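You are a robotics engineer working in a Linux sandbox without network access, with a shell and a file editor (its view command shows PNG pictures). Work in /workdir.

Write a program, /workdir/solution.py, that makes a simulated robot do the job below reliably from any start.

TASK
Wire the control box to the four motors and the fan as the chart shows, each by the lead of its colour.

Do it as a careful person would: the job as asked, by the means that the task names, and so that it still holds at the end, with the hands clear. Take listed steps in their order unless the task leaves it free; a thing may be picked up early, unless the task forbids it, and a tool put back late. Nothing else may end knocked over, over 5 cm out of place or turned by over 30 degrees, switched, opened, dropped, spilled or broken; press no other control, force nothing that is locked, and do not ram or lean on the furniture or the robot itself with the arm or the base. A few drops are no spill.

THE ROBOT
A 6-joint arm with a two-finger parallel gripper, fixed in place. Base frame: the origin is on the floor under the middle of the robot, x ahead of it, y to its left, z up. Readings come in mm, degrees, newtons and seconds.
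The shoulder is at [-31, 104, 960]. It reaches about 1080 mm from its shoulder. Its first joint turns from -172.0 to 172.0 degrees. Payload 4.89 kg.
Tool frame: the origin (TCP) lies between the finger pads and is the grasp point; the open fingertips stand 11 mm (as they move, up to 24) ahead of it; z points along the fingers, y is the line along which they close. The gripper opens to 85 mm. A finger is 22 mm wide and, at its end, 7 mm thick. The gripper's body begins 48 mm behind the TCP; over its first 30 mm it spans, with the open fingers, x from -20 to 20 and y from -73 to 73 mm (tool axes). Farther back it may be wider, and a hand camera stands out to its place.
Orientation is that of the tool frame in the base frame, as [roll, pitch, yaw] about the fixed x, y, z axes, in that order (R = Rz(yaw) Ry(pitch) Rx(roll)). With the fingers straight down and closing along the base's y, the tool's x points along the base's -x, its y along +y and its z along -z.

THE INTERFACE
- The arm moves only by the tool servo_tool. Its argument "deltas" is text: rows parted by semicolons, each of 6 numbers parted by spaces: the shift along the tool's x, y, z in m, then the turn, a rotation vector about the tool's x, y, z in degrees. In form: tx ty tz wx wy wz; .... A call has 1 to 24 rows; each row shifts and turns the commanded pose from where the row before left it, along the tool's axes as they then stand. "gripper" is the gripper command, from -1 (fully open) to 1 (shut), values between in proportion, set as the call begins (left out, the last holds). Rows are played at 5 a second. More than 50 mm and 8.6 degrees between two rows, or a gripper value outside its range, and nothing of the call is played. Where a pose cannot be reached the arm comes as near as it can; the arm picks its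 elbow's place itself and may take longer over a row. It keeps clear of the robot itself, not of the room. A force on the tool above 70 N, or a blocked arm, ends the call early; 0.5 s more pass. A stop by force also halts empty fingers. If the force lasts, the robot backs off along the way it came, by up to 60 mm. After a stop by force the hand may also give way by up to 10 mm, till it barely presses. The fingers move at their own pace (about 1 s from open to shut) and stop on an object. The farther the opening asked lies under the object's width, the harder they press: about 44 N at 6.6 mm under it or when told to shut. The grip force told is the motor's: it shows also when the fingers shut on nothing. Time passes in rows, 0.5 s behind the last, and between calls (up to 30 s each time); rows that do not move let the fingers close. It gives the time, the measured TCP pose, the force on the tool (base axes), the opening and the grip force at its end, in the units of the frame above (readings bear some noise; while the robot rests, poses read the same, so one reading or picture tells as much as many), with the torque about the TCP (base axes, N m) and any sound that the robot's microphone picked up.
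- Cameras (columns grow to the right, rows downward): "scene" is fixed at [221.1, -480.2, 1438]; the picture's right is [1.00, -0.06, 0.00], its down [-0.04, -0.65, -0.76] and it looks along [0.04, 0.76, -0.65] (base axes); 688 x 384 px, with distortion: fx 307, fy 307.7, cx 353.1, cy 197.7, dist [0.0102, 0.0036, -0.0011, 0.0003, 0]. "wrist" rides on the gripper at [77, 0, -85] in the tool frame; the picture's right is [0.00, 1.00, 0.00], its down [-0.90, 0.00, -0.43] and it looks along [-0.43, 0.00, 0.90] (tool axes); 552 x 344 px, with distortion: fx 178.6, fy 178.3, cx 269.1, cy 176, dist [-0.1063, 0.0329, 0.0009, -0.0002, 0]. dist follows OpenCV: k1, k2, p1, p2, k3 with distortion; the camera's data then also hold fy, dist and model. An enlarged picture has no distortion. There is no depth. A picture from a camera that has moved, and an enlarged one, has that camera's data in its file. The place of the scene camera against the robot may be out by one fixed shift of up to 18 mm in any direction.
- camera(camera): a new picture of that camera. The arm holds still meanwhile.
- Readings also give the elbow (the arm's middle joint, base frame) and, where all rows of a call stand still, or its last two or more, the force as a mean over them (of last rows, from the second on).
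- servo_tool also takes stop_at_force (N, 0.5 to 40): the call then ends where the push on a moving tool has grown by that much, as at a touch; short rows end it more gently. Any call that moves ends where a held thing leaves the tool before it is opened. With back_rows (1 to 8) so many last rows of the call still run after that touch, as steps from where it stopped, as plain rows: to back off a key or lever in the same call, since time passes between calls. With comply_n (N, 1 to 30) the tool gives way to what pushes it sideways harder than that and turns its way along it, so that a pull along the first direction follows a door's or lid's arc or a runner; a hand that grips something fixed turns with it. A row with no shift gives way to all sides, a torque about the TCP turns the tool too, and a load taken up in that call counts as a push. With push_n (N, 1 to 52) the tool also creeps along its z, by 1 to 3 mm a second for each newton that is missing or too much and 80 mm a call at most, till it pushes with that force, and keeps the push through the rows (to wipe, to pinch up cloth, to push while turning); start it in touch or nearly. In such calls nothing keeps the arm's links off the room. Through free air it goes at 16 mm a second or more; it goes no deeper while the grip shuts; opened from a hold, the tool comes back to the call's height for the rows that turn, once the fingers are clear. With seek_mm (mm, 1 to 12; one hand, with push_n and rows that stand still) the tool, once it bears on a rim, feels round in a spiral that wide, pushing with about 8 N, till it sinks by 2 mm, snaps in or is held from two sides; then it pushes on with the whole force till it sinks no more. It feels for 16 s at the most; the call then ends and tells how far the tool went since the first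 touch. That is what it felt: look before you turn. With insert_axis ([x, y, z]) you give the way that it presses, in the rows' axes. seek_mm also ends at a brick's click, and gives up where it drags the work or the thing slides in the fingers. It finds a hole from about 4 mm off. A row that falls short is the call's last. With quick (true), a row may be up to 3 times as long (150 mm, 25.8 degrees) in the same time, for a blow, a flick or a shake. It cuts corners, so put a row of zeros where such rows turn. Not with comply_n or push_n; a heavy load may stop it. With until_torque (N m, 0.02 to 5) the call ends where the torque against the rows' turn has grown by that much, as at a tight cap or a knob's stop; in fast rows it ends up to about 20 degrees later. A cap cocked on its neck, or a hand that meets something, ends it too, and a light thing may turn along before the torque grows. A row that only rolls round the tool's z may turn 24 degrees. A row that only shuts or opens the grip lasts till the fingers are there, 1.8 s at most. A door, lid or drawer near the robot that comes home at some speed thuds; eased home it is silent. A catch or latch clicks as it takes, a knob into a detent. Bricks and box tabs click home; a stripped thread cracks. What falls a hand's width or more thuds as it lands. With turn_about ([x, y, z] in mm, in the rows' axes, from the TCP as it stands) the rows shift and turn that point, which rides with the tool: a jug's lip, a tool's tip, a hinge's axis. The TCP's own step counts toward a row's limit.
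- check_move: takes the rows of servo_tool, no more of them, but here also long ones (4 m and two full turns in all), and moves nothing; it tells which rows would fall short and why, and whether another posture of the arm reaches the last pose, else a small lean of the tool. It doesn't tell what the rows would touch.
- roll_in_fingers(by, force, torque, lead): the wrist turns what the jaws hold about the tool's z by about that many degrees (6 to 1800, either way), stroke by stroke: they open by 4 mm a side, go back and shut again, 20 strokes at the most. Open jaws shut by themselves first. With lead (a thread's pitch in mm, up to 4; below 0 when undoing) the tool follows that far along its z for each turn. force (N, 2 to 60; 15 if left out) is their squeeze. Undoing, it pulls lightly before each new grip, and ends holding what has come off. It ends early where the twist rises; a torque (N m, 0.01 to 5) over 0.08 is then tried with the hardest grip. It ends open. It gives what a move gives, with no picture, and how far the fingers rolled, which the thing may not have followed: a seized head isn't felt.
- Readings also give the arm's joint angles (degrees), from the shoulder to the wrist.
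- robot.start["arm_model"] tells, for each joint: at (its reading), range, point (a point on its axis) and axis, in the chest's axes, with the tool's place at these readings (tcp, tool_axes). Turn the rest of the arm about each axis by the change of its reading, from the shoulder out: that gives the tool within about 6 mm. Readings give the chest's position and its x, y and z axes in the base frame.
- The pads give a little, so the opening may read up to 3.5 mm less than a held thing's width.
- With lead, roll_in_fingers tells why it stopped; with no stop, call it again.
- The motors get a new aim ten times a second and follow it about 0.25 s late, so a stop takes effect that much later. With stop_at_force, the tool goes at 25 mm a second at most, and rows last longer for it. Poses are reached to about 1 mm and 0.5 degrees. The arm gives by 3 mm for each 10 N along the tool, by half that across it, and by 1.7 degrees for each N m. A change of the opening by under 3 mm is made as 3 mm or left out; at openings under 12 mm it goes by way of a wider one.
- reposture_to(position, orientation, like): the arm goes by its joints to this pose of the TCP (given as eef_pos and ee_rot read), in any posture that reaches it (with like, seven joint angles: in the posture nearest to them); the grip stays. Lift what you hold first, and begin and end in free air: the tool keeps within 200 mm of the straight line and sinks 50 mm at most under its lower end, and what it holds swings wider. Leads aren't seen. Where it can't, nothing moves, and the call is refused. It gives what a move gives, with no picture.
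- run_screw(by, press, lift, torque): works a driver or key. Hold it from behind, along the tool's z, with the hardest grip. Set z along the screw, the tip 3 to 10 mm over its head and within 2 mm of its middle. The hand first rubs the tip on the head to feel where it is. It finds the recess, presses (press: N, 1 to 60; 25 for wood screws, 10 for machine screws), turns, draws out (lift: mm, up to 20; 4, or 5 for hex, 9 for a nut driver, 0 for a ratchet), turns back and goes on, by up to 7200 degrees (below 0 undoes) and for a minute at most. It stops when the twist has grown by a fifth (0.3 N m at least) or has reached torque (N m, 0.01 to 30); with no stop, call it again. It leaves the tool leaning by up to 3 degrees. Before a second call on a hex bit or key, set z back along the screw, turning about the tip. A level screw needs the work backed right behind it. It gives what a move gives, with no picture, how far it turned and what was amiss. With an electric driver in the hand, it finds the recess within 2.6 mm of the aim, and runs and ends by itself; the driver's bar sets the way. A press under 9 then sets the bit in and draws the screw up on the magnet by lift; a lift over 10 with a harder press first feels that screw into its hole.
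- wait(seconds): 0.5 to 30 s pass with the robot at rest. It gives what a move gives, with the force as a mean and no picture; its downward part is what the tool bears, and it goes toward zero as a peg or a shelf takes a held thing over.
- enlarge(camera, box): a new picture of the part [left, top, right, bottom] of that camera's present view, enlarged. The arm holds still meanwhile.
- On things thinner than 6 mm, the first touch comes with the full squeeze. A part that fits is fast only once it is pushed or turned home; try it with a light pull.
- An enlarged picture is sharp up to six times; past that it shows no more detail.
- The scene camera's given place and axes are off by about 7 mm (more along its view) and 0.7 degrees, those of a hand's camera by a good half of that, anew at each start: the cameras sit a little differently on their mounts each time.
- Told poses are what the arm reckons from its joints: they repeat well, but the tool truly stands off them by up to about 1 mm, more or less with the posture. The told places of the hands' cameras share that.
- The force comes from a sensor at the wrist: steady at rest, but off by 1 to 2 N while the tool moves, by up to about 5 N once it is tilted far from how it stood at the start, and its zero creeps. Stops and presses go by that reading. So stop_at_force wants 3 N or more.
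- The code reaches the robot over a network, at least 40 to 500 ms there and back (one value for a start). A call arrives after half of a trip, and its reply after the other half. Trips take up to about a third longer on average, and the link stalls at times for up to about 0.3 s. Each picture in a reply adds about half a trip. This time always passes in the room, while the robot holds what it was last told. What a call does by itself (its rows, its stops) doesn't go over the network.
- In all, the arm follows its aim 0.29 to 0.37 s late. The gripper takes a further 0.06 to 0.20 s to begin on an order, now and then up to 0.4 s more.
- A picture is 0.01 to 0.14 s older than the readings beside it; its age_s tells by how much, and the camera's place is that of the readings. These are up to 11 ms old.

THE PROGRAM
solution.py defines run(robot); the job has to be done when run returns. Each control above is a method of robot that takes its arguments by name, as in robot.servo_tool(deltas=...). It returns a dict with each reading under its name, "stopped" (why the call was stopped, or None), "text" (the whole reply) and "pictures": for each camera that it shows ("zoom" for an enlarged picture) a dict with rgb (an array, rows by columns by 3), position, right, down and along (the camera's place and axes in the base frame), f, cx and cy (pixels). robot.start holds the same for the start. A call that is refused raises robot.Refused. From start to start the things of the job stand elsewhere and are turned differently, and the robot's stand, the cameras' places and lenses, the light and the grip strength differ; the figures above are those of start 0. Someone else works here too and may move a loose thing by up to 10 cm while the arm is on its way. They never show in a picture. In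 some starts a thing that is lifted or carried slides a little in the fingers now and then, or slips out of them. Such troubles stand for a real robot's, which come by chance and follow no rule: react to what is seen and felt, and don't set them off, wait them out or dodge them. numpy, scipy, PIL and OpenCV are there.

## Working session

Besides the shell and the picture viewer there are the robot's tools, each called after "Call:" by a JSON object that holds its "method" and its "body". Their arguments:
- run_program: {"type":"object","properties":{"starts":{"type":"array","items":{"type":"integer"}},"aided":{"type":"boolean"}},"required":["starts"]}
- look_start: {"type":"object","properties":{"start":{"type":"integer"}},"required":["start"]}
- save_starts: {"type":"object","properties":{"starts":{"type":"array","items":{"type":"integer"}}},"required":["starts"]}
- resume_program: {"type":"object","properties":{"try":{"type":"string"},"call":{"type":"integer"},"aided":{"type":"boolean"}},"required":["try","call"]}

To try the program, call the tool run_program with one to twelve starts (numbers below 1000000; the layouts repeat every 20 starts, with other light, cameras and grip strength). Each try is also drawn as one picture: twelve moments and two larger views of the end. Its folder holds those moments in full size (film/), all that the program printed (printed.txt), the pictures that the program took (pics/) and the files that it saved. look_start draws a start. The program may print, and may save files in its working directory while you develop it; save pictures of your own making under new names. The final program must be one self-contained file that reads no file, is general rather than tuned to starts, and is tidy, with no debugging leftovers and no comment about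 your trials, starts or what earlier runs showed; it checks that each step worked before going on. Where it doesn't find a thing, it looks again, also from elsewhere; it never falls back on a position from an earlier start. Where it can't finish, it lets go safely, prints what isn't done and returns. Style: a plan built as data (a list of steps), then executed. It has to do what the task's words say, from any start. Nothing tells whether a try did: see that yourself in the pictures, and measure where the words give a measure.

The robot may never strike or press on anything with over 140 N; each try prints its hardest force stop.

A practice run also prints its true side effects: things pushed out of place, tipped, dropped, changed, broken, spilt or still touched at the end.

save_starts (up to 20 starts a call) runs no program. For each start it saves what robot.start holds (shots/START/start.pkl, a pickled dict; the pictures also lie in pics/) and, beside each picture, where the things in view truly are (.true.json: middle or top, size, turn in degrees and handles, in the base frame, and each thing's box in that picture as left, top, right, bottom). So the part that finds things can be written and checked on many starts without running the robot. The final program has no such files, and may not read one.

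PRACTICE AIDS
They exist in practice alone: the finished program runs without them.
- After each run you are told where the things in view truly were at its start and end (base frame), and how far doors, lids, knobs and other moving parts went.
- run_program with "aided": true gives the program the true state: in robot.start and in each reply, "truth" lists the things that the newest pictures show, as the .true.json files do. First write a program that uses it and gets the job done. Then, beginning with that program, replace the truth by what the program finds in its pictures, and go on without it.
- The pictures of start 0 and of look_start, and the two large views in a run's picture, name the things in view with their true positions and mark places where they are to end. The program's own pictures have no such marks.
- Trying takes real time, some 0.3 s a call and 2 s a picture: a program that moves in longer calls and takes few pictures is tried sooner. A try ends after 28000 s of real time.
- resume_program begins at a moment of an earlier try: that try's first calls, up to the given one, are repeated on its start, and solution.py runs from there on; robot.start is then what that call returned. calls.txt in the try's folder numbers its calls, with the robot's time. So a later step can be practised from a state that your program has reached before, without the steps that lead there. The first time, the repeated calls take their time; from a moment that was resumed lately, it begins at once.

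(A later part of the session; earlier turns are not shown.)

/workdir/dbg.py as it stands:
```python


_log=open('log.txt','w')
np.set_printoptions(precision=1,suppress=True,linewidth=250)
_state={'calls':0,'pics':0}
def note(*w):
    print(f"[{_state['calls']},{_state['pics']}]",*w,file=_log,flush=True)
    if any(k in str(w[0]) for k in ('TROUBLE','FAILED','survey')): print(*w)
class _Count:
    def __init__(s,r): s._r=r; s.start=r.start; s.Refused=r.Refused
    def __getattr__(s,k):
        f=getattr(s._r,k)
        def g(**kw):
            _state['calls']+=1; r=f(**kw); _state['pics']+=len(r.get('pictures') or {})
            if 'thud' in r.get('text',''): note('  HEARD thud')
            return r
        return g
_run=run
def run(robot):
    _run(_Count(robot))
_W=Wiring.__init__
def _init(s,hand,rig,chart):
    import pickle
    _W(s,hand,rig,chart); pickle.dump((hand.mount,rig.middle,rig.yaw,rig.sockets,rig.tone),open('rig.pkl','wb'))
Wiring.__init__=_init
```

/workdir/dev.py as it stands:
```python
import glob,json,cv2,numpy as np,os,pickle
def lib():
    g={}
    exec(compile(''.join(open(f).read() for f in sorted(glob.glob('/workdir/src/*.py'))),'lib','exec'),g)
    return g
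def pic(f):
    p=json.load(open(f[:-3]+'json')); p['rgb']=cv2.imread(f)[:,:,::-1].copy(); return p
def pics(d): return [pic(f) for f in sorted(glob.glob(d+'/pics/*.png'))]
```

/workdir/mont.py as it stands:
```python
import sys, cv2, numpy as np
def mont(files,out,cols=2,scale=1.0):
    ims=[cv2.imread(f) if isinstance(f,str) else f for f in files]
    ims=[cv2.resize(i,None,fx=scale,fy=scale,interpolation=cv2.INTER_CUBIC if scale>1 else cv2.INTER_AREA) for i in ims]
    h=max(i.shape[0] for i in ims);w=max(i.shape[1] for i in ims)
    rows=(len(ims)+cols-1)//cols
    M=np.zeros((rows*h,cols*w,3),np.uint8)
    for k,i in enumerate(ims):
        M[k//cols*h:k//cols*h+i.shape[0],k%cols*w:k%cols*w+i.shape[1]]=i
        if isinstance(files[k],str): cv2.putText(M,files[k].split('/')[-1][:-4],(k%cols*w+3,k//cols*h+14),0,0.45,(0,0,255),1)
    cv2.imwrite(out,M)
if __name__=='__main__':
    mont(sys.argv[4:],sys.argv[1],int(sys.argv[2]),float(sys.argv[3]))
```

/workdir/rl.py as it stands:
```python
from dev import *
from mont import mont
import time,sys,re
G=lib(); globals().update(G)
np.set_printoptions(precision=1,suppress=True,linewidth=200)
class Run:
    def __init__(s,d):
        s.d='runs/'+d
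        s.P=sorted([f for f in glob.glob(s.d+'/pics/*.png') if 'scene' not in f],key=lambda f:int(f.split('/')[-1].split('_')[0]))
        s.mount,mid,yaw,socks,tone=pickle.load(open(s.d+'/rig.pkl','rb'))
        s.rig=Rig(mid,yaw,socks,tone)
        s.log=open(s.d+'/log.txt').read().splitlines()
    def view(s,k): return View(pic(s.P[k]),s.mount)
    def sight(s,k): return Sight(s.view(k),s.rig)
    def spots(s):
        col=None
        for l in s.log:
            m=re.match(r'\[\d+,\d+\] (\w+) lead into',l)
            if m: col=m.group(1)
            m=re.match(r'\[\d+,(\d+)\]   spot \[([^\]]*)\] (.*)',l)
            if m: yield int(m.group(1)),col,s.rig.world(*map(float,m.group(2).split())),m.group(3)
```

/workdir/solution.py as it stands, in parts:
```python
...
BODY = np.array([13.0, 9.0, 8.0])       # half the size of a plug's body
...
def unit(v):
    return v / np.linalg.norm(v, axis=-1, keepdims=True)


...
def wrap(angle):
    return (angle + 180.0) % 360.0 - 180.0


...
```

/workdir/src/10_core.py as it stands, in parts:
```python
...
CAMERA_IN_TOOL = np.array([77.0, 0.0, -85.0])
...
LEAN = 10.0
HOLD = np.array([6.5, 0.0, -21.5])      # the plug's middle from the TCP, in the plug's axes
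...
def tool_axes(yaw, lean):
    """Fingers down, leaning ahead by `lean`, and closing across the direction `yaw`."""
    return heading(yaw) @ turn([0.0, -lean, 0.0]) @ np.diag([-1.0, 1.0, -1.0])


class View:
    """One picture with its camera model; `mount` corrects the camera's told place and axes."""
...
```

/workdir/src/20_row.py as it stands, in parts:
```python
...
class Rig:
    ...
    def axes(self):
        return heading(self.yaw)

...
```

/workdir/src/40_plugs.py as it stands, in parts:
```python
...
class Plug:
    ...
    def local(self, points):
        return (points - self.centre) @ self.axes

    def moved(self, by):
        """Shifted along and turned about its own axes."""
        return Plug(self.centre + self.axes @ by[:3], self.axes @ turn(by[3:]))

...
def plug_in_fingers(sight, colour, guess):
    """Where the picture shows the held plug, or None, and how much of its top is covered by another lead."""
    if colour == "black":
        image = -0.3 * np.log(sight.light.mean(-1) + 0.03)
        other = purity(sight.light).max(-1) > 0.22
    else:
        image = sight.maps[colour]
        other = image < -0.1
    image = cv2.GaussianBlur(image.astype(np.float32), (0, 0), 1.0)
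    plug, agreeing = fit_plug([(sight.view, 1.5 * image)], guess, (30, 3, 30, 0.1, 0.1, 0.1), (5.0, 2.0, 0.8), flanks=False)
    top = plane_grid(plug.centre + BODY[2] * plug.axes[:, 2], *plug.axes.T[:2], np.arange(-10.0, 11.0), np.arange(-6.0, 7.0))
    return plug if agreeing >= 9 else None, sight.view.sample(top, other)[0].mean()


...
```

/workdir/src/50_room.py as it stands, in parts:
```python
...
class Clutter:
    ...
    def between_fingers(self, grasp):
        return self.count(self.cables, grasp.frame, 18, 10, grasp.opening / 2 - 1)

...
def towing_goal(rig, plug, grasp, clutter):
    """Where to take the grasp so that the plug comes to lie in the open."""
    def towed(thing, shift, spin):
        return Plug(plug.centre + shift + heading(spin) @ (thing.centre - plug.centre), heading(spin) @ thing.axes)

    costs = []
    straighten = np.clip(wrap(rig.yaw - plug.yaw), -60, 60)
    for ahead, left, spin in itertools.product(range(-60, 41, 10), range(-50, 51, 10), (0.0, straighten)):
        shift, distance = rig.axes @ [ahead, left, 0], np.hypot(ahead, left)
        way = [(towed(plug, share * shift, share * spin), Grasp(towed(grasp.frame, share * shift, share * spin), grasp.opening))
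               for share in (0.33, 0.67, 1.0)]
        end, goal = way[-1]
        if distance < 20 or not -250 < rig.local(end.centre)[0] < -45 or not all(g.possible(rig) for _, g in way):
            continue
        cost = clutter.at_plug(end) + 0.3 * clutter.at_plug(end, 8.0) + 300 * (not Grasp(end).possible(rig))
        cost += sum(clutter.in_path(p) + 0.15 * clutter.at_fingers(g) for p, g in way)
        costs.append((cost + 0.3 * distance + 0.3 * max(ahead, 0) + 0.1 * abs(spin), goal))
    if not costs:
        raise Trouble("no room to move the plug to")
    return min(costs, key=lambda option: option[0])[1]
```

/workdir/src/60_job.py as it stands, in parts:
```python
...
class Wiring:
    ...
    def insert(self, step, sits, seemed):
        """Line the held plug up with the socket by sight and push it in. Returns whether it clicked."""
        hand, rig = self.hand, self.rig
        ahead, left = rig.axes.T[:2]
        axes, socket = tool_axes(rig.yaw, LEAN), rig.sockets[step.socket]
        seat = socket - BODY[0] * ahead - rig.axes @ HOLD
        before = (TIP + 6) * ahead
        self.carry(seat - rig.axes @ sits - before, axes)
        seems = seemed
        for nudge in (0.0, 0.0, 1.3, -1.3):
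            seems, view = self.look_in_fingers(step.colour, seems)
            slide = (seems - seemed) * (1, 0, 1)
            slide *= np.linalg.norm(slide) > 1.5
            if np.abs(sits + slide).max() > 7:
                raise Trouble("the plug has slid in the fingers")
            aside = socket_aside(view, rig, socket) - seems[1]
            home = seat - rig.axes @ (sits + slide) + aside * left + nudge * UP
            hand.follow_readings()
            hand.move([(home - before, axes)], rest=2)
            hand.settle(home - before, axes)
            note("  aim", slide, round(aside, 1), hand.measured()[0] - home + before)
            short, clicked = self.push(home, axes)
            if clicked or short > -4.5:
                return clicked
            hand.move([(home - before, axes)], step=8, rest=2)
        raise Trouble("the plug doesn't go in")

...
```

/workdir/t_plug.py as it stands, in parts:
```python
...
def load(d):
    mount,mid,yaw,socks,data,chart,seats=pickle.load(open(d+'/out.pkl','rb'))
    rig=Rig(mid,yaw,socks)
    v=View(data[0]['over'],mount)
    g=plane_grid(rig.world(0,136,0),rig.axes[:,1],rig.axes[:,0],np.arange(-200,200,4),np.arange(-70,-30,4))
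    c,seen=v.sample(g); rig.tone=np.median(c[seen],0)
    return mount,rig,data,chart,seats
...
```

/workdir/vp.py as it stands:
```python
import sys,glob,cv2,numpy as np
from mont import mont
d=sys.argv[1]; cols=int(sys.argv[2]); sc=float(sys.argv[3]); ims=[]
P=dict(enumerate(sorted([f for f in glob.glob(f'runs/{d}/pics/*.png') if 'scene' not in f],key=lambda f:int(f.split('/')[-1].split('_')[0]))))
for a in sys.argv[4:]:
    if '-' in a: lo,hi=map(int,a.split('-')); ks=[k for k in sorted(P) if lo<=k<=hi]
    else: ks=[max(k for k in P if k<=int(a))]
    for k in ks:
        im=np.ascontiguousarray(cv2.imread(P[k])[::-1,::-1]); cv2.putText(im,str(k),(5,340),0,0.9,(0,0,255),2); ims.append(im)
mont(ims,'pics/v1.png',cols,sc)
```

View /workdir/pics/v1.png

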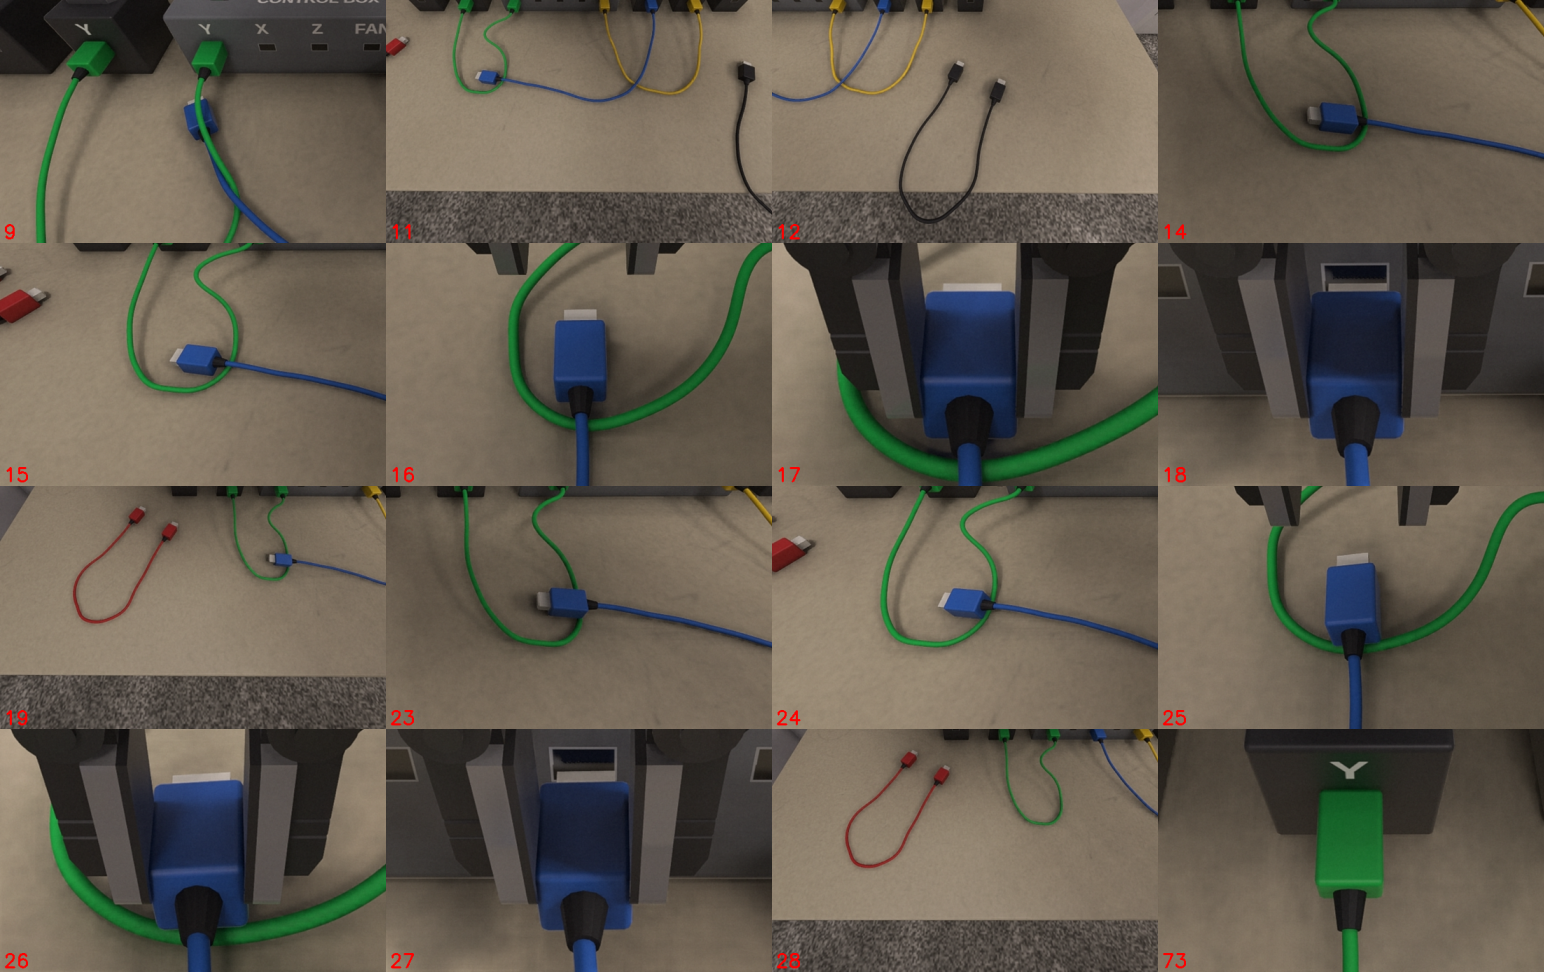

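```bash
cd /workdir && cat t_hand.py t_slide.py | head -60; cat > t_fing.py <<'E'
from rl import *
def looks(r):
    col=None; first=True
    for l in r.log:
        m=re.match(r'\[\d+,\d+\] (\w+) lead into',l)
        if m: col=m.group(1)
        if 'width' in l: first=True
        m=re.match(r'\[\d+,(\d+)\]   in fingers (None|\[[^\]]*\])',l)
        if m: yield int(m.group(1)),col,first,m.group(2); first=False
def nominal(r,k):
    v=View(pic(r.P[k])); w=pic('start0/pics/000_wrist.png')
    return v
E
python - <<'E'
import json
print(json.load(open('/workdir/runs/016_start21/pics/'+sorted(__import__('os').listdir('/workdir/runs/016_start21/pics'))[80].replace('png','json'))))
E
```

```text
from t_plug import *
for d in sorted(glob.glob('runs/01[12]_start*')):
    mount,rig,data,chart,seats=load(d); print(d)
    for r in data:
        if 'pre' not in r: continue
        out=[];hs=[]
        for key in ('grip','pre'):
            p,(pos,R)=r[key]; A=R@tool_axes(0,LEAN).T; g=Plug(pos+A@HOLD,A)
            S=Sight(View(p,mount),rig); q,cov=plug_in_fingers(S,r['col'],g)
            hs.append(None if q is None else g.local(q.centre)); out.append(f"{hs[-1]} {cov:.2f}")
        sock=min(rig.sockets.values(),key=lambda s:np.linalg.norm(s-pos))
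        a=socket_aside(S.view,rig,sock)
        print('  ',r['col'][:3],*out,'slide',None if any(h is None for h in hs) else hs[1]-hs[0],'aside',a,'err',None if q is None else round((rig.local(q.centre)-rig.local(sock))[1]-a,1))
from dev import *
globals().update(lib())
np.set_printoptions(precision=1,suppress=True,linewidth=200)
for d in sorted(glob.glob('runs/01[12]_start*')):
    mount,mid,yaw,socks,data,chart,seats=pickle.load(open(d+'/out.pkl','rb'))
    out=[]
    for r in data:
        if 'pre' not in r or not r['pre_truth']: continue
        p0,R0=r['grip'][1]; p1,R1=r['pre'][1]
        t=min(r['pre_truth'],key=lambda t:np.linalg.norm(t['centre']-p1))
        a=R0.T@(np.array(r['truth']['centre'])-p0); b=R1.T@(np.array(t['centre'])-p1)
        e=R1@(b-a); out.append(f"{e[0]:.0f},{e[2]:.0f},{t['tilt']}")
    print(d,' | '.join(out))
{'position': [539.3, 346.4, 1070.8], 'right': [-0.0002, 1.0, -0.0003], 'down': [0.8157, 0.0004, 0.5784], 'along': [0.5784, -0.0001, -0.8157], 'f': 285.1, 'cx': 275.9, 'cy': 307.8, 'age_s': 0.082}
```

```bash
cd /workdir && cat > t_fing.py <<'E'
from rl import *
def looks(r):
    col=None; first=True
    for l in r.log:
        m=re.match(r'\[\d+,\d+\] (\w+) lead into',l)
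        if m: col=m.group(1)
        if 'width' in l: first=True
        m=re.match(r'\[\d+,(\d+)\]   in fingers (None|\[[^\]]*\])',l)
        if m: yield int(m.group(1)),col,first,m.group(2); first=False
def nominal(r,k):
    M0=View(pic(r.P[0])).axes if not r.d.startswith('runs/017') else View(pic(Run('016_start26').P[0])).axes
    v=View(pic(r.P[k])); R=v.axes.T@M0@np.diag([-1.,1,-1]); pos=v.position-R@CAMERA_IN_TOOL
    A=R@tool_axes(0,LEAN).T
    return Plug(pos+A@HOLD,A)
if __name__=='__main__':
  for d in sys.argv[1:]:
    r=Run(d); off=r.d.startswith('runs/017'); out=[]; prev=np.zeros(3)
    for k,col,first,res in looks(r):
        k-=off; n=nominal(r,k)
        if first: prev=np.zeros(3)
        q,cov=plug_in_fingers(r.sight(k),col,n.moved(np.r_[prev,0,0,0]))
        e=None if q is None else n.local(q.centre)
        if first: out.append(f"{col[:3]} {e if e is None else e[[0,2]]}")
        else: out[-1]+=f" d{e if e is None else (e-prev)[[0,2]]}"
        if e is not None: prev=e
    print(d,' | '.join(out))
E
python t_fing.py 016_start2{1,2,3,4,5,6} 017_start26
```

```text
016_start21 gre [ 2. -1.] d[-0.9  0.6] | gre [ 1.5 -1. ] d[-0.8  0.6] | red [ 2.  -1.1] d[-0.7  0.5] | red [ 1.5 -0.7] d[-0.8  0.7] | yel [ 0.7 -1.4] d[-0.3  0.3] | yel [ 1.5 -1.6] d[-0.6  0.6] | blu [ 0.5 -1. ] d[-0.3  0.3] | blu [ 0.5 -0.4] d[-0.1  0.1] | bla [ 1.9 -1.7] d[-0.2  0.2] | bla [ 2.2 -1.8] d[-0.4  0.4]
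016_start22 gre [ 0.3 -0.8] d[-0.5  0.4] | gre [ 0.3 -1.4] d[-1.2  0.9] | red [ 0.5 -1.5] d[-0.8  0.4] | red [ 0.8 -1.8] d[-0.2  0.2] | blu [ 0.7 -1.5] d[-0.4  0.3] | blu [ 0.1 -0.7] d[-0.2  0.1] | yel [-0.2 -1.3] d[-0.4  0.3] | yel [ 0.7 -1.3] d[-0.2  0.1] | bla [ 1.2 -1.8] d[-0.3  0.2] | bla [ 1.3 -1.8] d[-0.6  0.4]
016_start23 yel [ 0.2 -0.7] d[-0.4  0.4] | yel [ 0.8 -1.6] d[-0.6  0.5] | blu [-0.5 -0.6] d[-0.5  0.5] | blu [ 0.3 -0.1] d[-0.8  0.6] | bla [ 1.1 -1.7] d[-0.3  0.3] | bla [ 1.2 -1.5] d[-0.3  0.3] | red [ 0.5 -1. ] d[-0.3  0.3] | red [ 0.6 -1. ] d[-0.8  0.6] | gre [ 0.2 -0.9] d[-0.5  0.4] | gre [ 0.2 -0.9] d[-0.3  0.3]
016_start24 yel [ 0.8 -1.2] d[-0.   0.1] | yel [ 0.6 -1.1] d[ 0.4 -0.3] | blu [ 0.3 -1.5] d[-0.3  0.3] | blu [ 0.4 -0.9] d[ 0.1 -0.1] | gre [ 1.9 -0.9] d[-0.1  0.2] | gre [ 0.2 -0.8] d[ 0.8 -0.8] | bla [ 2.1 -2.1] d[-0.4  0.4] | bla [ 1.1 -1.6] d[-0.6  0.4] | red [ 1.  -1.8] d[-0.6  0.5] | red [ 2.2 -1.7] d[-0.4  0.3]
016_start25 gre [ 1.  -0.9] d[ 0.2 -0.2] | red [ 1.7 -0.9] d[-0.  0.] | gre [ 1.6 -1. ] d[0. 0.] | red [ 0.9 -1.8] d[-0.1  0.1] | yel [ 1.7 -1.8] d[-0.4  0.3] | blu [ 0.8 -0.4] d[-0.1  0.1] | yel [ 1.  -1.4] d[-0.   0.1] | blu [ 0.6 -0.8] d[-0.2  0.1] | bla [ 2.8 -2.6] d[-0.4  0.4] | bla [ 1.7 -1.9] d[ 0.1 -0.2]
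016_start26 gre [ 1.5 -1.2] d[-0.5  0.4] | gre [ 0.4 -1.1] d[-0.5  0.4] | yel [ 0.3 -1.5] d[-0.5  0.3] | yel [ 0.6 -1.4] d[-0.4  0.3] | blu [ 0.2 -0.3] d[-0.5  0.3] | red [ 0.9 -1.1] d[-0.5  0.3] | red [ 0.7 -1.6] d[-0.2  0.1] | bla [ 1.1 -1.7] d[-2.2  1.7] | bla [ 0.9 -1.5] d[-0.4  0.3]
017_start26 blu [-12.7   9.4] d[ 13.6 -10. ] | blu [ 0.4 -1.3] d[-0.6  0.4] | red [ 0.2 -1.1] d[-0.5  0.3] | red [ 1.5 -1. ] d[ 0.1 -0. ] | bla [ 1.3 -1. ] d[-0.3  0.2] | bla [ 0.9 -1. ] d[-0.6  0.4]
```

```bash
cd /workdir && python - <<'E'
s=open('src/40_plugs.py').read()
s=s.replace('''        image = sight.maps[colour]
        other = image < -0.1
''','''        image = np.maximum(sight.maps[colour], -0.22)
        other = image < -0.1
''',1)
open('src/40_plugs.py','w').write(s)
s=open('src/60_job.py').read()
s=s.replace('''            slide *= np.linalg.norm(slide) > 1.5
''','''            sight_line = unit((socket - before - BODY[0] * ahead - view.position) @ rig.axes)
            slide *= np.linalg.norm(np.cross(slide, sight_line)) > 0.6
''',1)
open('src/60_job.py','w').write(s)
s=open('src/50_room.py').read()
s=s.replace('''    straighten = np.clip(wrap(rig.yaw - plug.yaw), -60, 60)
    for ahead, left, spin in itertools.product(range(-60, 41, 10), range(-50, 51, 10), (0.0, straighten)):
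''','''    straighten = np.clip(wrap(rig.yaw - plug.yaw), -60, 60)
    aside = 30 if clutter.between_fingers(grasp) > 8 else 50
    for ahead, left, spin in itertools.product(range(-60, 41, 10), range(-aside, aside + 1, 10), (0.0, straighten)):
''',1)
s=s.replace('''    """Where to take the grasp so that the plug comes to lie in the open."""''','''    """Where to take the grasp so that the plug lies in the open; a cable between the fingers isn't dragged far."""''')
open('src/50_room.py','w').write(s)
E
python t_fing.py 016_start26 017_start26; cat src/*.py dbg.py > solution.py
cat > ev.py <<'E'
import sys,glob,re
for d in sorted(sum([glob.glob(f'runs/{a}*') for a in sys.argv[1:]],[])):
    L=open(d+'/log.txt').read().splitlines(); print('==',d,L[-1].split(']')[0][1:])
    step=''
    for l in L:
        m=re.match(r'\[\d+,\d+\] (\w+) lead into the \w+ socket of the (\w)',l)
        if m: step=m.group(1)[:3]+m.group(2)
        bad=re.search(r'tow \[|towed [^N]|TROUBLE|FAILED|stopped|caught|thud|survey|spot .* None|carried [^N]',l)
        bad=bad or (' push ' in l and '*' not in l) or (' aim ' in l and re.search(r'aim \[[^\]]*[1-9]',l))
        m=re.search(r'seat .*\[\s*(-?[\d.]+)\s+(-?[\d.]+).*\] ([\d.]+)',l)
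        if m and (float(m.group(1))<-0.6 or abs(float(m.group(2)))>1.0 or float(m.group(3))<35): bad=True
        if bad: print('  ',step,re.sub(r'\s+',' ',l)[:150])
E
```

```text
016_start26 gre [ 1.6 -1.2] d[-0.5  0.4] | gre [ 0.5 -1.2] d[-0.5  0.3] | yel [ 0.3 -1.6] d[-0.5  0.3] | yel [ 0.7 -1.5] d[-0.4  0.2] | blu [ 0.2 -0.3] d[-0.5  0.3] | red [ 0.9 -1.2] d[-0.5  0.3] | red [ 0.8 -1.6] d[-0.1  0.1] | bla [ 1.1 -1.7] d[-2.2  1.7] | bla [ 0.9 -1.5] d[-0.4  0.3]
017_start26 blu [ 1.  -0.6] d[-0.2  0.1] | blu [ 0.7 -1.5] d[-0.8  0.5] | red [ 0.3 -1.2] d[-0.4  0.3] | red [ 1.6 -1.1] d[ 0. -0.] | bla [ 1.3 -1. ] d[-0.3  0.2] | bla [ 0.9 -1. ] d[-0.6  0.4]
```

Call:
{"method": "run_program", "body": {"starts": [27,29,30,31,32,33,34,35]}}

```text
start 27: the program ran to its end; ended at 732 s after 443 calls; force stops 0; side effects: none; picture: runs/018_start27/film.png
truly, at the start (base frame, mm): red lead middle [580.0, 365.0, 742.0]; red plug middle [696.0, 370.0, 748.0], turned -107.0 degrees; red plug middle [674.0, 297.0, 748.0], turned -107.0 degrees; green lead middle [684.0, 214.0, 743.0]; green plug middle [796.0, 243.0, 748.0], turned -95.0 degrees; green plug middle [790.0, 167.0, 748.0], turned -95.0 degrees; blue lead middle [640.0, 25.0, 743.0]; blue plug middle [750.0, 61.0, 748.0], turned -90.0 degrees; blue plug middle [749.0, -15.0, 748.0], turned -94.0 degrees; yellow lead middle [571.0, -65.0, 742.0]; yellow plug middle [683.0, -28.0, 748.0], turned -88.0 degrees; yellow plug middle [679.0, -104.0, 748.0], turned -92.0 degrees; black lead middle [592.0, -285.0, 743.0]; black plug middle [678.0, -207.0, 748.0], turned -67.0 degrees; black plug middle [708.0, -277.0, 748.0], turned -67.0 degrees
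truly, at the end (base frame, mm): red lead middle [751.0, 243.0, 761.0]; red plug middle [847.0, 360.0, 776.0], turned -90.0 degrees; red plug middle [847.0, 124.0, 776.0], turned -90.0 degrees; green lead middle [740.0, 218.0, 756.0]; green plug middle [847.0, 265.0, 776.0], turned -90.0 degrees; green plug middle [847.0, 168.0, 776.0], turned -90.0 degrees; blue lead middle [744.0, -8.0, 757.0]; blue plug middle [847.0, 80.0, 776.0], turned -90.0 degrees; blue plug middle [847.0, -100.0, 776.0], turned -90.0 degrees; yellow lead middle [744.0, -96.0, 756.0]; yellow plug middle [847.0, -8.0, 776.0], turned -90.0 degrees; yellow plug middle [847.0, -185.0, 776.0], turned -90.0 degrees; black lead middle [772.0, -117.0, 764.0]; black plug middle [847.0, 36.0, 776.0], turned -89.0 degrees; black plug middle [847.0, -270.0, 776.0], turned -90.0 degrees
  TROUBLE the plug has slid in the fingers

start 29: the program ran to its end; ended at 654 s after 420 calls; force stops 0; side effects: none; picture: runs/018_start29/film.png
truly, at the start (base frame, mm): red lead middle [758.0, 292.0, 743.0]; red plug middle [860.0, 348.0, 748.0], turned -80.0 degrees; red plug middle [873.0, 273.0, 748.0], turned -80.0 degrees; green lead middle [707.0, 173.0, 743.0]; green plug middle [822.0, 188.0, 748.0], turned -102.0 degrees; green plug middle [806.0, 114.0, 748.0], turned -102.0 degrees; blue lead middle [734.0, 14.0, 743.0]; blue plug middle [849.0, -4.0, 748.0], turned -118.0 degrees; blue plug middle [813.0, -71.0, 748.0], turned -118.0 degrees; yellow lead middle [754.0, -173.0, 743.0]; yellow plug middle [866.0, -144.0, 748.0], turned -95.0 degrees; yellow plug middle [860.0, -219.0, 748.0], turned -95.0 degrees; black lead middle [724.0, -315.0, 743.0]; black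 plug middle [838.0, -333.0, 748.0], turned -118.0 degrees; black plug middle [802.0, -400.0, 748.0], turned -118.0 degrees
truly, at the end (base frame, mm): red lead middle [801.0, 192.0, 761.0]; red plug middle [897.0, 310.0, 776.0], turned -90.0 degrees; red plug middle [897.0, 74.0, 776.0], turned -90.0 degrees; green lead middle [790.0, 166.0, 756.0]; green plug middle [897.0, 215.0, 776.0], turned -90.0 degrees; green plug middle [897.0, 118.0, 776.0], turned -90.0 degrees; blue lead middle [794.0, -59.0, 757.0]; blue plug middle [897.0, 30.0, 776.0], turned -90.0 degrees; blue plug middle [897.0, -150.0, 776.0], turned -90.0 degrees; yellow lead middle [794.0, -147.0, 756.0]; yellow plug middle [897.0, -58.0, 776.0], turned -90.0 degrees; yellow plug middle [897.0, -235.0, 776.0], turned -90.0 degrees; black lead middle [822.0, -166.0, 765.0]; black plug middle [897.0, -14.0, 776.0], turned -90.0 degrees; black plug middle [897.0, -320.0, 775.0], turned -90.0 degrees

start 30: the program ran to its end; ended at 621 s after 397 calls; force stops 0; side effects: none; picture: runs/018_start30/film.png
truly, at the start (base frame, mm): red lead middle [474.0, 166.0, 743.0]; red plug middle [586.0, 190.0, 748.0], turned -98.0 degrees; red plug middle [580.0, 114.0, 748.0], turned -98.0 degrees; green lead middle [541.0, 90.0, 743.0]; green plug middle [649.0, 124.0, 748.0], turned -95.0 degrees; green plug middle [651.0, 47.0, 748.0], turned -92.0 degrees; blue lead middle [574.0, -100.0, 743.0]; blue plug middle [681.0, -41.0, 748.0], turned -79.0 degrees; blue plug middle [682.0, -117.0, 748.0], turned -76.0 degrees; yellow lead middle [570.0, -186.0, 745.0]; yellow plug middle [673.0, -175.0, 748.0], turned -111.0 degrees; yellow plug middle [679.0, -250.0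, 748.0], turned -108.0 degrees; black lead middle [495.0, -313.0, 743.0]; black plug middle [605.0, -276.0, 748.0], turned -90.0 degrees; black plug middle [604.0, -352.0, 748.0], turned -90.0 degrees
truly, at the end (base frame, mm): red lead middle [651.0, 143.0, 760.0]; red plug middle [747.0, 260.0, 775.0], turned -90.0 degrees; red plug middle [747.0, 24.0, 776.0], turned -90.0 degrees; green lead middle [640.0, 118.0, 755.0]; green plug middle [747.0, 165.0, 776.0], turned -90.0 degrees; green plug middle [747.0, 68.0, 775.0], turned -90.0 degrees; blue lead middle [644.0, -109.0, 756.0]; blue plug middle [747.0, -20.0, 775.0], turned -89.0 degrees; blue plug middle [747.0, -200.0, 776.0], turned -90.0 degrees; yellow lead middle [644.0, -198.0, 756.0]; yellow plug middle [747.0, -108.0, 776.0], turned -90.0 degrees; yellow plug middle [747.0, -285.0, 776.0], turned -90.0 degrees; black lead middle [671.0, -217.0, 767.0]; black plug middle [747.0, -64.0, 776.0], turned -89.0 degrees; black plug middle [747.0, -370.0, 777.0], turned -90.0 degrees

start 31: the program ran to its end; ended at 671 s after 419 calls; force stops 0; side effects: none; picture: runs/018_start31/film.png
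truly, at the start (base frame, mm): red lead middle [510.0, 221.0, 744.0]; red plug middle [599.0, 295.0, 748.0], turned -68.0 degrees; red plug middle [627.0, 225.0, 748.0], turned -70.0 degrees; green lead middle [485.0, 121.0, 744.0]; green plug middle [599.0, 101.0, 748.0], turned -117.0 degrees; green plug middle [563.0, 36.0, 748.0], turned -119.0 degrees; blue lead middle [513.0, -122.0, 743.0]; blue plug middle [604.0, -54.0, 748.0], turned -77.0 degrees; blue plug middle [632.0, -127.0, 748.0], turned -74.0 degrees; yellow lead middle [451.0, -146.0, 744.0]; yellow plug middle [563.0, -119.0, 748.0], turned -95.0 degrees; yellow plug middle [558.0, -195.0, 748.0], turned -97.0 degrees; black lead middle [449.0, -275.0, 743.0]; black plug middle [560.0, -308.0, 748.0], turned -126.0 degrees; black plug middle [515.0, -370.0, 748.0], turned -126.0 degrees
truly, at the end (base frame, mm): red lead middle [602.0, 142.0, 757.0]; red plug middle [697.0, 260.0, 776.0], turned -90.0 degrees; red plug middle [697.0, 25.0, 776.0], turned -90.0 degrees; green lead middle [590.0, 116.0, 756.0]; green plug middle [697.0, 165.0, 776.0], turned -90.0 degrees; green plug middle [697.0, 68.0, 776.0], turned -90.0 degrees; blue lead middle [594.0, -112.0, 756.0]; blue plug middle [697.0, -20.0, 776.0], turned -90.0 degrees; blue plug middle [697.0, -200.0, 776.0], turned -90.0 degrees; yellow lead middle [594.0, -195.0, 756.0]; yellow plug middle [697.0, -108.0, 776.0], turned -90.0 degrees; yellow plug middle [697.0, -285.0, 776.0], turned -90.0 degrees; black lead middle [622.0, -217.0, 765.0]; black plug middle [697.0, -64.0, 776.0], turned -89.0 degrees; black plug middle [697.0, -370.0, 776.0], turned -90.0 degrees

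start 32: the program ran to its end; ended at 698 s after 414 calls; force stops 0; side effects: none; picture: runs/018_start32/film.png
truly, at the start (base frame, mm): red lead middle [751.0, 335.0, 743.0]; red plug middle [844.0, 380.0, 748.0], turned -69.0 degrees; red plug middle [871.0, 309.0, 748.0], turned -69.0 degrees; green lead middle [685.0, 257.0, 743.0]; green plug middle [801.0, 261.0, 748.0], turned -107.0 degrees; green plug middle [778.0, 188.0, 748.0], turned -107.0 degrees; blue lead middle [749.0, 69.0, 743.0]; blue plug middle [864.0, 81.0, 748.0], turned -103.0 degrees; blue plug middle [847.0, 7.0, 748.0], turned -103.0 degrees; yellow lead middle [642.0, -108.0, 743.0]; yellow plug middle [743.0, -51.0, 748.0], turned -80.0 degrees; yellow plug middle [757.0, -126.0, 748.0], turned -80.0 degrees; black lead middle [736.0, -244.0, 743.0]; black plug middle [846.0, -281.0, 748.0], turned -128.0 degrees; black plug middle [799.0, -341.0, 748.0], turned -128.0 degrees
truly, at the end (base frame, mm): red lead middle [802.0, 251.0, 761.0]; red plug middle [897.0, 360.0, 776.0], turned -89.0 degrees; red plug middle [897.0, 125.0, 776.0], turned -91.0 degrees; green lead middle [789.0, 218.0, 756.0]; green plug middle [896.0, 266.0, 776.0], turned -90.0 degrees; green plug middle [897.0, 168.0, 776.0], turned -90.0 degrees; blue lead middle [794.0, -9.0, 757.0]; blue plug middle [897.0, 80.0, 776.0], turned -90.0 degrees; blue plug middle [897.0, -100.0, 776.0], turned -90.0 degrees; yellow lead middle [794.0, -96.0, 756.0]; yellow plug middle [897.0, -8.0, 776.0], turned -90.0 degrees; yellow plug middle [897.0, -185.0, 776.0], turned -90.0 degrees; black lead middle [822.0, -116.0, 766.0]; black plug middle [897.0, 36.0, 776.0], turned -90.0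 degrees; black plug middle [897.0, -270.0, 776.0], turned -90.0 degrees

start 33: the program ran to its end; ended at 717 s after 434 calls; force stops 0; side effects: none; picture: runs/018_start33/film.png
truly, at the start (base frame, mm): red lead middle [509.0, 278.0, 741.0]; red plug middle [622.0, 303.0, 748.0], turned -97.0 degrees; red plug middle [614.0, 228.0, 748.0], turned -97.0 degrees; green lead middle [624.0, 168.0, 743.0]; green plug middle [734.0, 205.0, 748.0], turned -90.0 degrees; green plug middle [733.0, 129.0, 748.0], turned -90.0 degrees; blue lead middle [629.0, 12.0, 743.0]; blue plug middle [724.0, 79.0, 748.0], turned -74.0 degrees; blue plug middle [745.0, 6.0, 748.0], turned -74.0 degrees; yellow lead middle [616.0, -119.0, 743.0]; yellow plug middle [707.0, -47.0, 748.0], turned -70.0 degrees; yellow plug middle [732.0, -118.0, 748.0], turned -70.0 degrees; black lead middle [589.0, -293.0, 743.0]; black plug middle [664.0, -204.0, 748.0], turned -59.0 degrees; black plug middle [702.0, -270.0, 748.0], turned -59.0 degrees
truly, at the end (base frame, mm): red lead middle [701.0, 244.0, 761.0]; red plug middle [797.0, 360.0, 776.0], turned -90.0 degrees; red plug middle [797.0, 124.0, 776.0], turned -90.0 degrees; green lead middle [690.0, 216.0, 756.0]; green plug middle [797.0, 265.0, 776.0], turned -90.0 degrees; green plug middle [797.0, 168.0, 776.0], turned -90.0 degrees; blue lead middle [694.0, -9.0, 757.0]; blue plug middle [797.0, 80.0, 776.0], turned -90.0 degrees; blue plug middle [797.0, -100.0, 776.0], turned -90.0 degrees; yellow lead middle [694.0, -98.0, 756.0]; yellow plug middle [797.0, -8.0, 776.0], turned -90.0 degrees; yellow plug middle [797.0, -185.0, 776.0], turned -90.0 degrees; black lead middle [721.0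, -117.0, 766.0]; black plug middle [797.0, 36.0, 776.0], turned -90.0 degrees; black plug middle [797.0, -270.0, 776.0], turned -91.0 degrees

start 34: the program ran to its end; ended at 633 s after 394 calls; force stops 0; side effects: none; picture: runs/018_start34/film.png
truly, at the start (base frame, mm): red lead middle [596.0, 214.0, 743.0]; red plug middle [705.0, 254.0, 748.0], turned -90.0 degrees; red plug middle [707.0, 178.0, 748.0], turned -89.0 degrees; green lead middle [694.0, 193.0, 743.0]; green plug middle [810.0, 195.0, 748.0], turned -108.0 degrees; green plug middle [786.0, 123.0, 748.0], turned -108.0 degrees; blue lead middle [673.0, -68.0, 745.0]; blue plug middle [752.0, 16.0, 748.0], turned -62.0 degrees; blue plug middle [788.0, -50.0, 748.0], turned -63.0 degrees; yellow lead middle [601.0, -166.0, 744.0]; yellow plug middle [708.0, -162.0, 749.0], turned -120.0 degrees; yellow plug middle [700.0, -232.0, 748.0], turned -102.0 degrees; black lead middle [588.0, -328.0, 742.0]; black plug middle [694.0, -281.0, 748.0], turned -85.0 degrees; black plug middle [700.0, -357.0, 748.0], turned -85.0 degrees
truly, at the end (base frame, mm): red lead middle [751.0, 142.0, 761.0]; red plug middle [847.0, 260.0, 776.0], turned -89.0 degrees; red plug middle [847.0, 24.0, 776.0], turned -91.0 degrees; green lead middle [739.0, 115.0, 756.0]; green plug middle [847.0, 165.0, 776.0], turned -90.0 degrees; green plug middle [847.0, 68.0, 776.0], turned -90.0 degrees; blue lead middle [746.0, -114.0, 759.0]; blue plug middle [847.0, -20.0, 776.0], turned -90.0 degrees; blue plug middle [847.0, -200.0, 776.0], turned -90.0 degrees; yellow lead middle [754.0, -209.0, 757.0]; yellow plug middle [847.0, -108.0, 776.0], turned -89.0 degrees; yellow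 plug middle [847.0, -285.0, 776.0], turned -90.0 degrees; black lead middle [772.0, -217.0, 766.0]; black plug middle [847.0, -64.0, 776.0], turned -90.0 degrees; black plug middle [847.0, -370.0, 776.0], turned -90.0 degrees

start 35: the program ran to its end; ended at 921 s after 515 calls; force stops 0; side effects: none; picture: runs/018_start35/film.png
truly, at the start (base frame, mm): red lead middle [542.0, 366.0, 744.0]; red plug middle [651.0, 415.0, 748.0], turned -83.0 degrees; red plug middle [651.0, 341.0, 748.0], turned -83.0 degrees; green lead middle [538.0, 268.0, 745.0]; green plug middle [651.0, 287.0, 748.0], turned -98.0 degrees; green plug middle [641.0, 213.0, 748.0], turned -100.0 degrees; blue lead middle [492.0, 168.0, 743.0]; blue plug middle [608.0, 144.0, 748.0], turned -120.0 degrees; blue plug middle [565.0, 81.0, 748.0], turned -123.0 degrees; yellow lead middle [555.0, -55.0, 743.0]; yellow plug middle [663.0, -13.0, 748.0], turned -88.0 degrees; yellow plug middle [666.0, -89.0, 748.0], turned -88.0 degrees; black lead middle [593.0, -346.0, 743.0]; black plug middle [658.0, -250.0, 748.0], turned -54.0 degrees; black plug middle [703.0, -312.0, 748.0], turned -54.0 degrees
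truly, at the end (base frame, mm): red lead middle [602.0, 293.0, 758.0]; red plug middle [697.0, 410.0, 776.0], turned -90.0 degrees; red plug middle [697.0, 174.0, 777.0], turned -91.0 degrees; green lead middle [590.0, 263.0, 757.0]; green plug middle [697.0, 315.0, 776.0], turned -90.0 degrees; green plug middle [697.0, 218.0, 776.0], turned -90.0 degrees; blue lead middle [594.0, 40.0, 757.0]; blue plug middle [697.0, 130.0, 776.0], turned -90.0 degrees; blue plug middle [697.0, -50.0, 776.0], turned -90.0 degrees; yellow lead middle [594.0, -47.0, 756.0]; yellow plug middle [697.0, 42.0, 776.0], turned -90.0 degrees; yellow plug middle [697.0, -135.0, 776.0], turned -90.0 degrees; black lead middle [593.0, -277.0, 750.0]; black plug middle [697.0, -220.0, 776.0], turned -90.0 degrees; black plug middle [704.0, -310.0, 748.0], turned -79.0 degrees
  FAILED no loose plug of that colour in sight
  FAILED no loose plug of that colour in sight
  FAILED no loose plug of that colour in sight
Not done: black lead into the FAN socket of the box (no loose plug of that colour in sight).
```

```bash
cd /workdir && python ev.py 018; grep -E "plan|black|spot" runs/018_start35/log.txt | cut -c1-150 | sed -n 1,40p
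```

```text
== runs/018_start27 436,147
   blab [349,119] tow [16. -4. 0.] 0 33.0 3 3 by [20. 10. 0.] 0
   blab [380,128] TROUBLE the plug has slid in the fingers
== runs/018_start29 413,138
   redb [126,50] aim [-0.6 0. -0.2] -1.1 [ 0.4 -0.2 -0.2]
   yelb [283,98] tow [-8. -0. 0.] 0 25.0 56 56 by [-50. -30.7 0. ] 5
== runs/018_start30 390,132
   greb [90,38] aim [-1.7 -0. 0.7] -0.3 [ 0.6 0.2 -0.1]
== runs/018_start31 412,138
   blab [354,119] tow [-8. -0. 0.] 0 25.0 0 0 by [ 0. -20. 0.] 0
== runs/018_start32 407,138
   blul [217,77] tow [-16. -0. 0.] 0 25.0 3 0 by [-0. 20. 0.] 0
== runs/018_start33 427,144
   redb [148,56] tow [-8. -0. 0.] 0 25.0 0 0 by [-30. -0. 0.] 0
   redb [167,62] tow [-42. 0. -2.5] 0 14.0 0 0 by [-40. 20. 0.] 0
== runs/018_start34 387,133
== runs/018_start35 508,197
   blab [165,64] spot [-308. -282. 8.] None
   blab [171,67] spot [-308. -102. 8.] None
   blab [171,67] FAILED no loose plug of that colour in sight
   blab [426,156] spot [-308. -282. 8.] None
   blab [432,159] spot [-308. -102. 8.] None
   blab [432,159] FAILED no loose plug of that colour in sight
   blab [484,185] spot [-308. -102. 8.] None
   blab [490,188] spot [-308. 104. 8.] None
   blab [490,188] FAILED no loose plug of that colour in sight
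[32,17] [709.3  94.5 775.4] -0.029526104719902874 [ 0.2 -3.7  0.9 -0.1 -0.3 -0.2] {'red': [('box', 'X'), ('load', 'X')], 'green': [('box', 'Y'), ('loa
[38,20] plan 1.74 ['yell', 'yelb', 'blal', 'blab', 'blul', 'blub', 'redl', 'greb', 'redb', 'grel']
[50,26]   spot [ -42. -186.    8.] (array([ -43.7, -183.5,    8. ]), 3, 0)
[81,35]   spot [ -46. -108.    8.] (array([ -46.8, -108.1,    8. ]), 7, 0)
[106,41] plan 1.6 ['blal', 'blab', 'blul', 'blub', 'redl', 'greb', 'redb', 'grel']
[106,41] black lead into the FAN socket of the load
[118,47]   spot [ -54. -346.    8.] (array([ -51. , -345.1,    8. ]), 36, 0)
[137,50] black lead into the FAN socket of the box
[165,64]   spot [-308. -282.    8.] None
[171,67]   spot [-308. -102.    8.] None
[177,70] plan 4.97 ['blul', 'blub', 'redl', 'greb', 'redb', 'grel']
[189,76]   spot [-146.  -14.    8.] (array([-145. ,  -13.9,    8. ]), -33, 0)
[219,85]   spot [-94.  42.   8.] (array([-95.1,  44.7,   8. ]), 42, 0)
[243,91] plan 1.8 ['greb', 'redl', 'redb', 'grel']
[255,97]   spot [-68. 118.   8.] (array([-69.3, 117.3,   8. ]), -10, 0)
[286,106]   spot [-58. 320.   8.] (array([-58.9, 320. ,   8. ]), 6, 0)
[317,115]   spot [-56. 244.   8.] (array([-57.3, 241.8,   8. ]), 19, 0)
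[344,121] plan 0.5 ['grel']
[356,127]   spot [-44. 194.   8.] (array([-44.9, 193.3,   8. ]), 10, 0)
[392,139]   seat black lead into the FAN socket of the load [0.2 0.1 0. ] 42.0
[398,142] plan 1.3 ['blab']
[398,142] black lead into the FAN socket of the box
[426,156]   spot [-308. -282.    8.] None
[432,159]   spot [-308. -102.    8.] None
[450,168]   seat black lead into the FAN socket of the load [0.2 0.  0. ] 42.0
[456,171] plan 1.3 ['blab']
[456,171] black lead into the FAN socket of the box
[484,185]   spot [-308. -102.    8.] None
[490,188]   spot [-308.  104.    8.] None
[508,197]   seat black lead into the FAN socket of the load [ 0.2 -0.1  0. ] 42.0
```

```bash
cd /workdir && python vp.py 018_start35 3 0.9 39 46 51-58 61; python - <<'E'
import cv2
a=cv2.imread('/workdir/pics/v1.png'); print(a.shape)
E
```

```text
(1248, 1491, 3)
```

View /workdir/pics/v1.png

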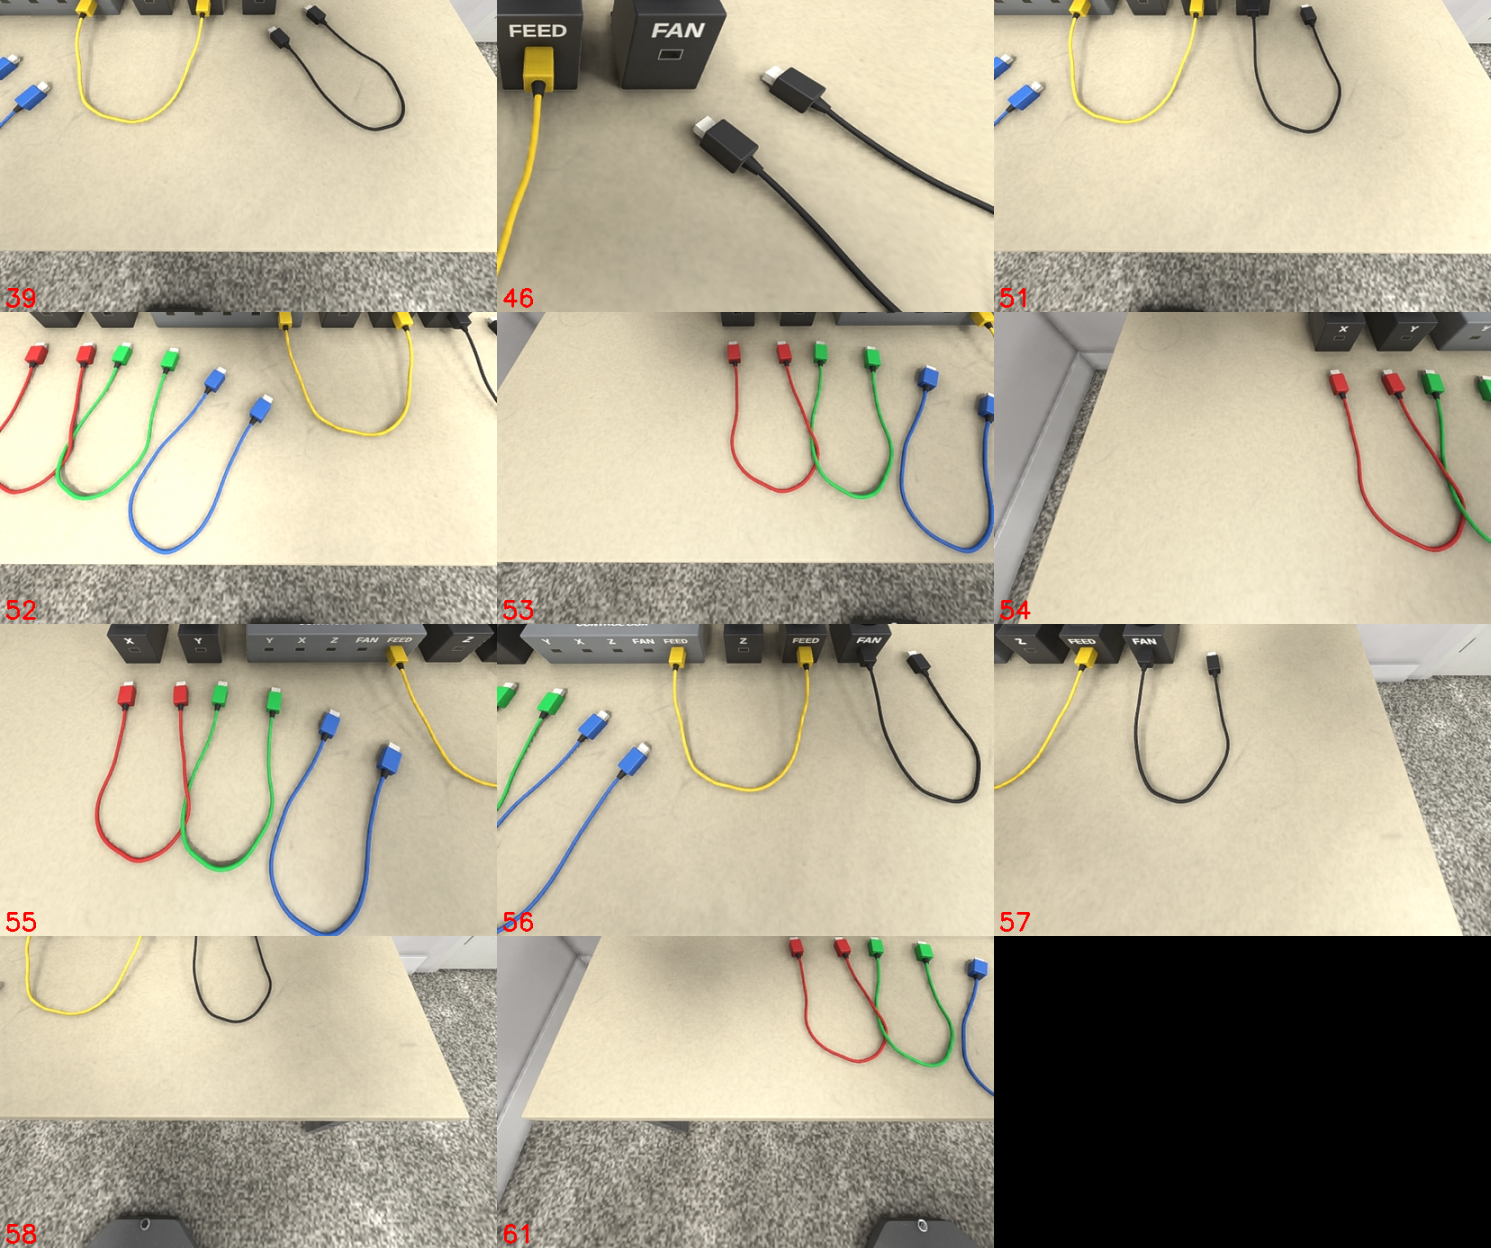

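```bash
cd /workdir && grep -A26 "black lead into the FAN socket of the box" runs/018_start27/log.txt | head -28 | cut -c1-130; python vp.py 018_start27 4 0.7 117-119 123-128 134-137
```

```text
[337,113] black lead into the FAN socket of the box
[349,119]   spot [-156. -184.    8.] (array([-157.4, -183.7,    8. ]), 28, 0)
[349,119]   clutter 298 True
[349,119]   tow [16. -4.  0.] 0 33.0 3 3 by [20. 10.  0.] 0
[353,119]   tow width 18.1
[354,119]   towed None [ 0.8 -0.3  0.2]
[369,125]   spot [-130. -176.    8.] (array([-128.6, -173.8,    8. ]), 47, 0)
[369,125]   clutter 2 True
[374,126]   hover [ 0.3  0.3 -0. ] -0.1 47.0
[376,126]   width 18.1
[377,127]   in fingers [-11.2  -0.2   8.1] 0.0 18.1
[379,127]   carried None [0.8 0.4 1.1] 18.1
[380,128]   in fingers [ 1.8 -0.  -2.1] 0.0 18.1
[380,128]   TROUBLE the plug has slid in the fingers
[397,134]   spot [-130. -174.    8.] (array([-128.8, -173.2,    8. ]), 45, 0)
[397,134]   clutter 2 True
[400,135]   hover [ 0.2  0.  -0. ] -0.1 47.0
[402,135]   width 18.1
[403,136]   in fingers [ 3.1 -0.3 -2.4] 0.0 18.1
[405,136]   carried None [1.1 0.1 1. ] 18.1
[406,137]   in fingers [ 2.8 -0.1 -1.9] 0.0 18.1
[407,137]   aim [-0.  0.  0.] 0.1 [-0.2 -0.4  0. ]
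[412,137]   push -6.5/7 -4.3/13 -1.0/15 0.4/16* 0.4/24 [0.4 0.1 0.5]
[418,138]   seat red lead into the X socket of the box [0.5 0.3 0. ] 52.0
[420,139]   seat red lead into the X socket of the load [0.4 0.3 0. ] 52.0
[422,140]   seat green lead into the Y socket of the box [0.5 0.3 0. ] 52.0
[424,141]   seat green lead into the Y socket of the load [0.4 0.4 0. ] 52.0
--
```

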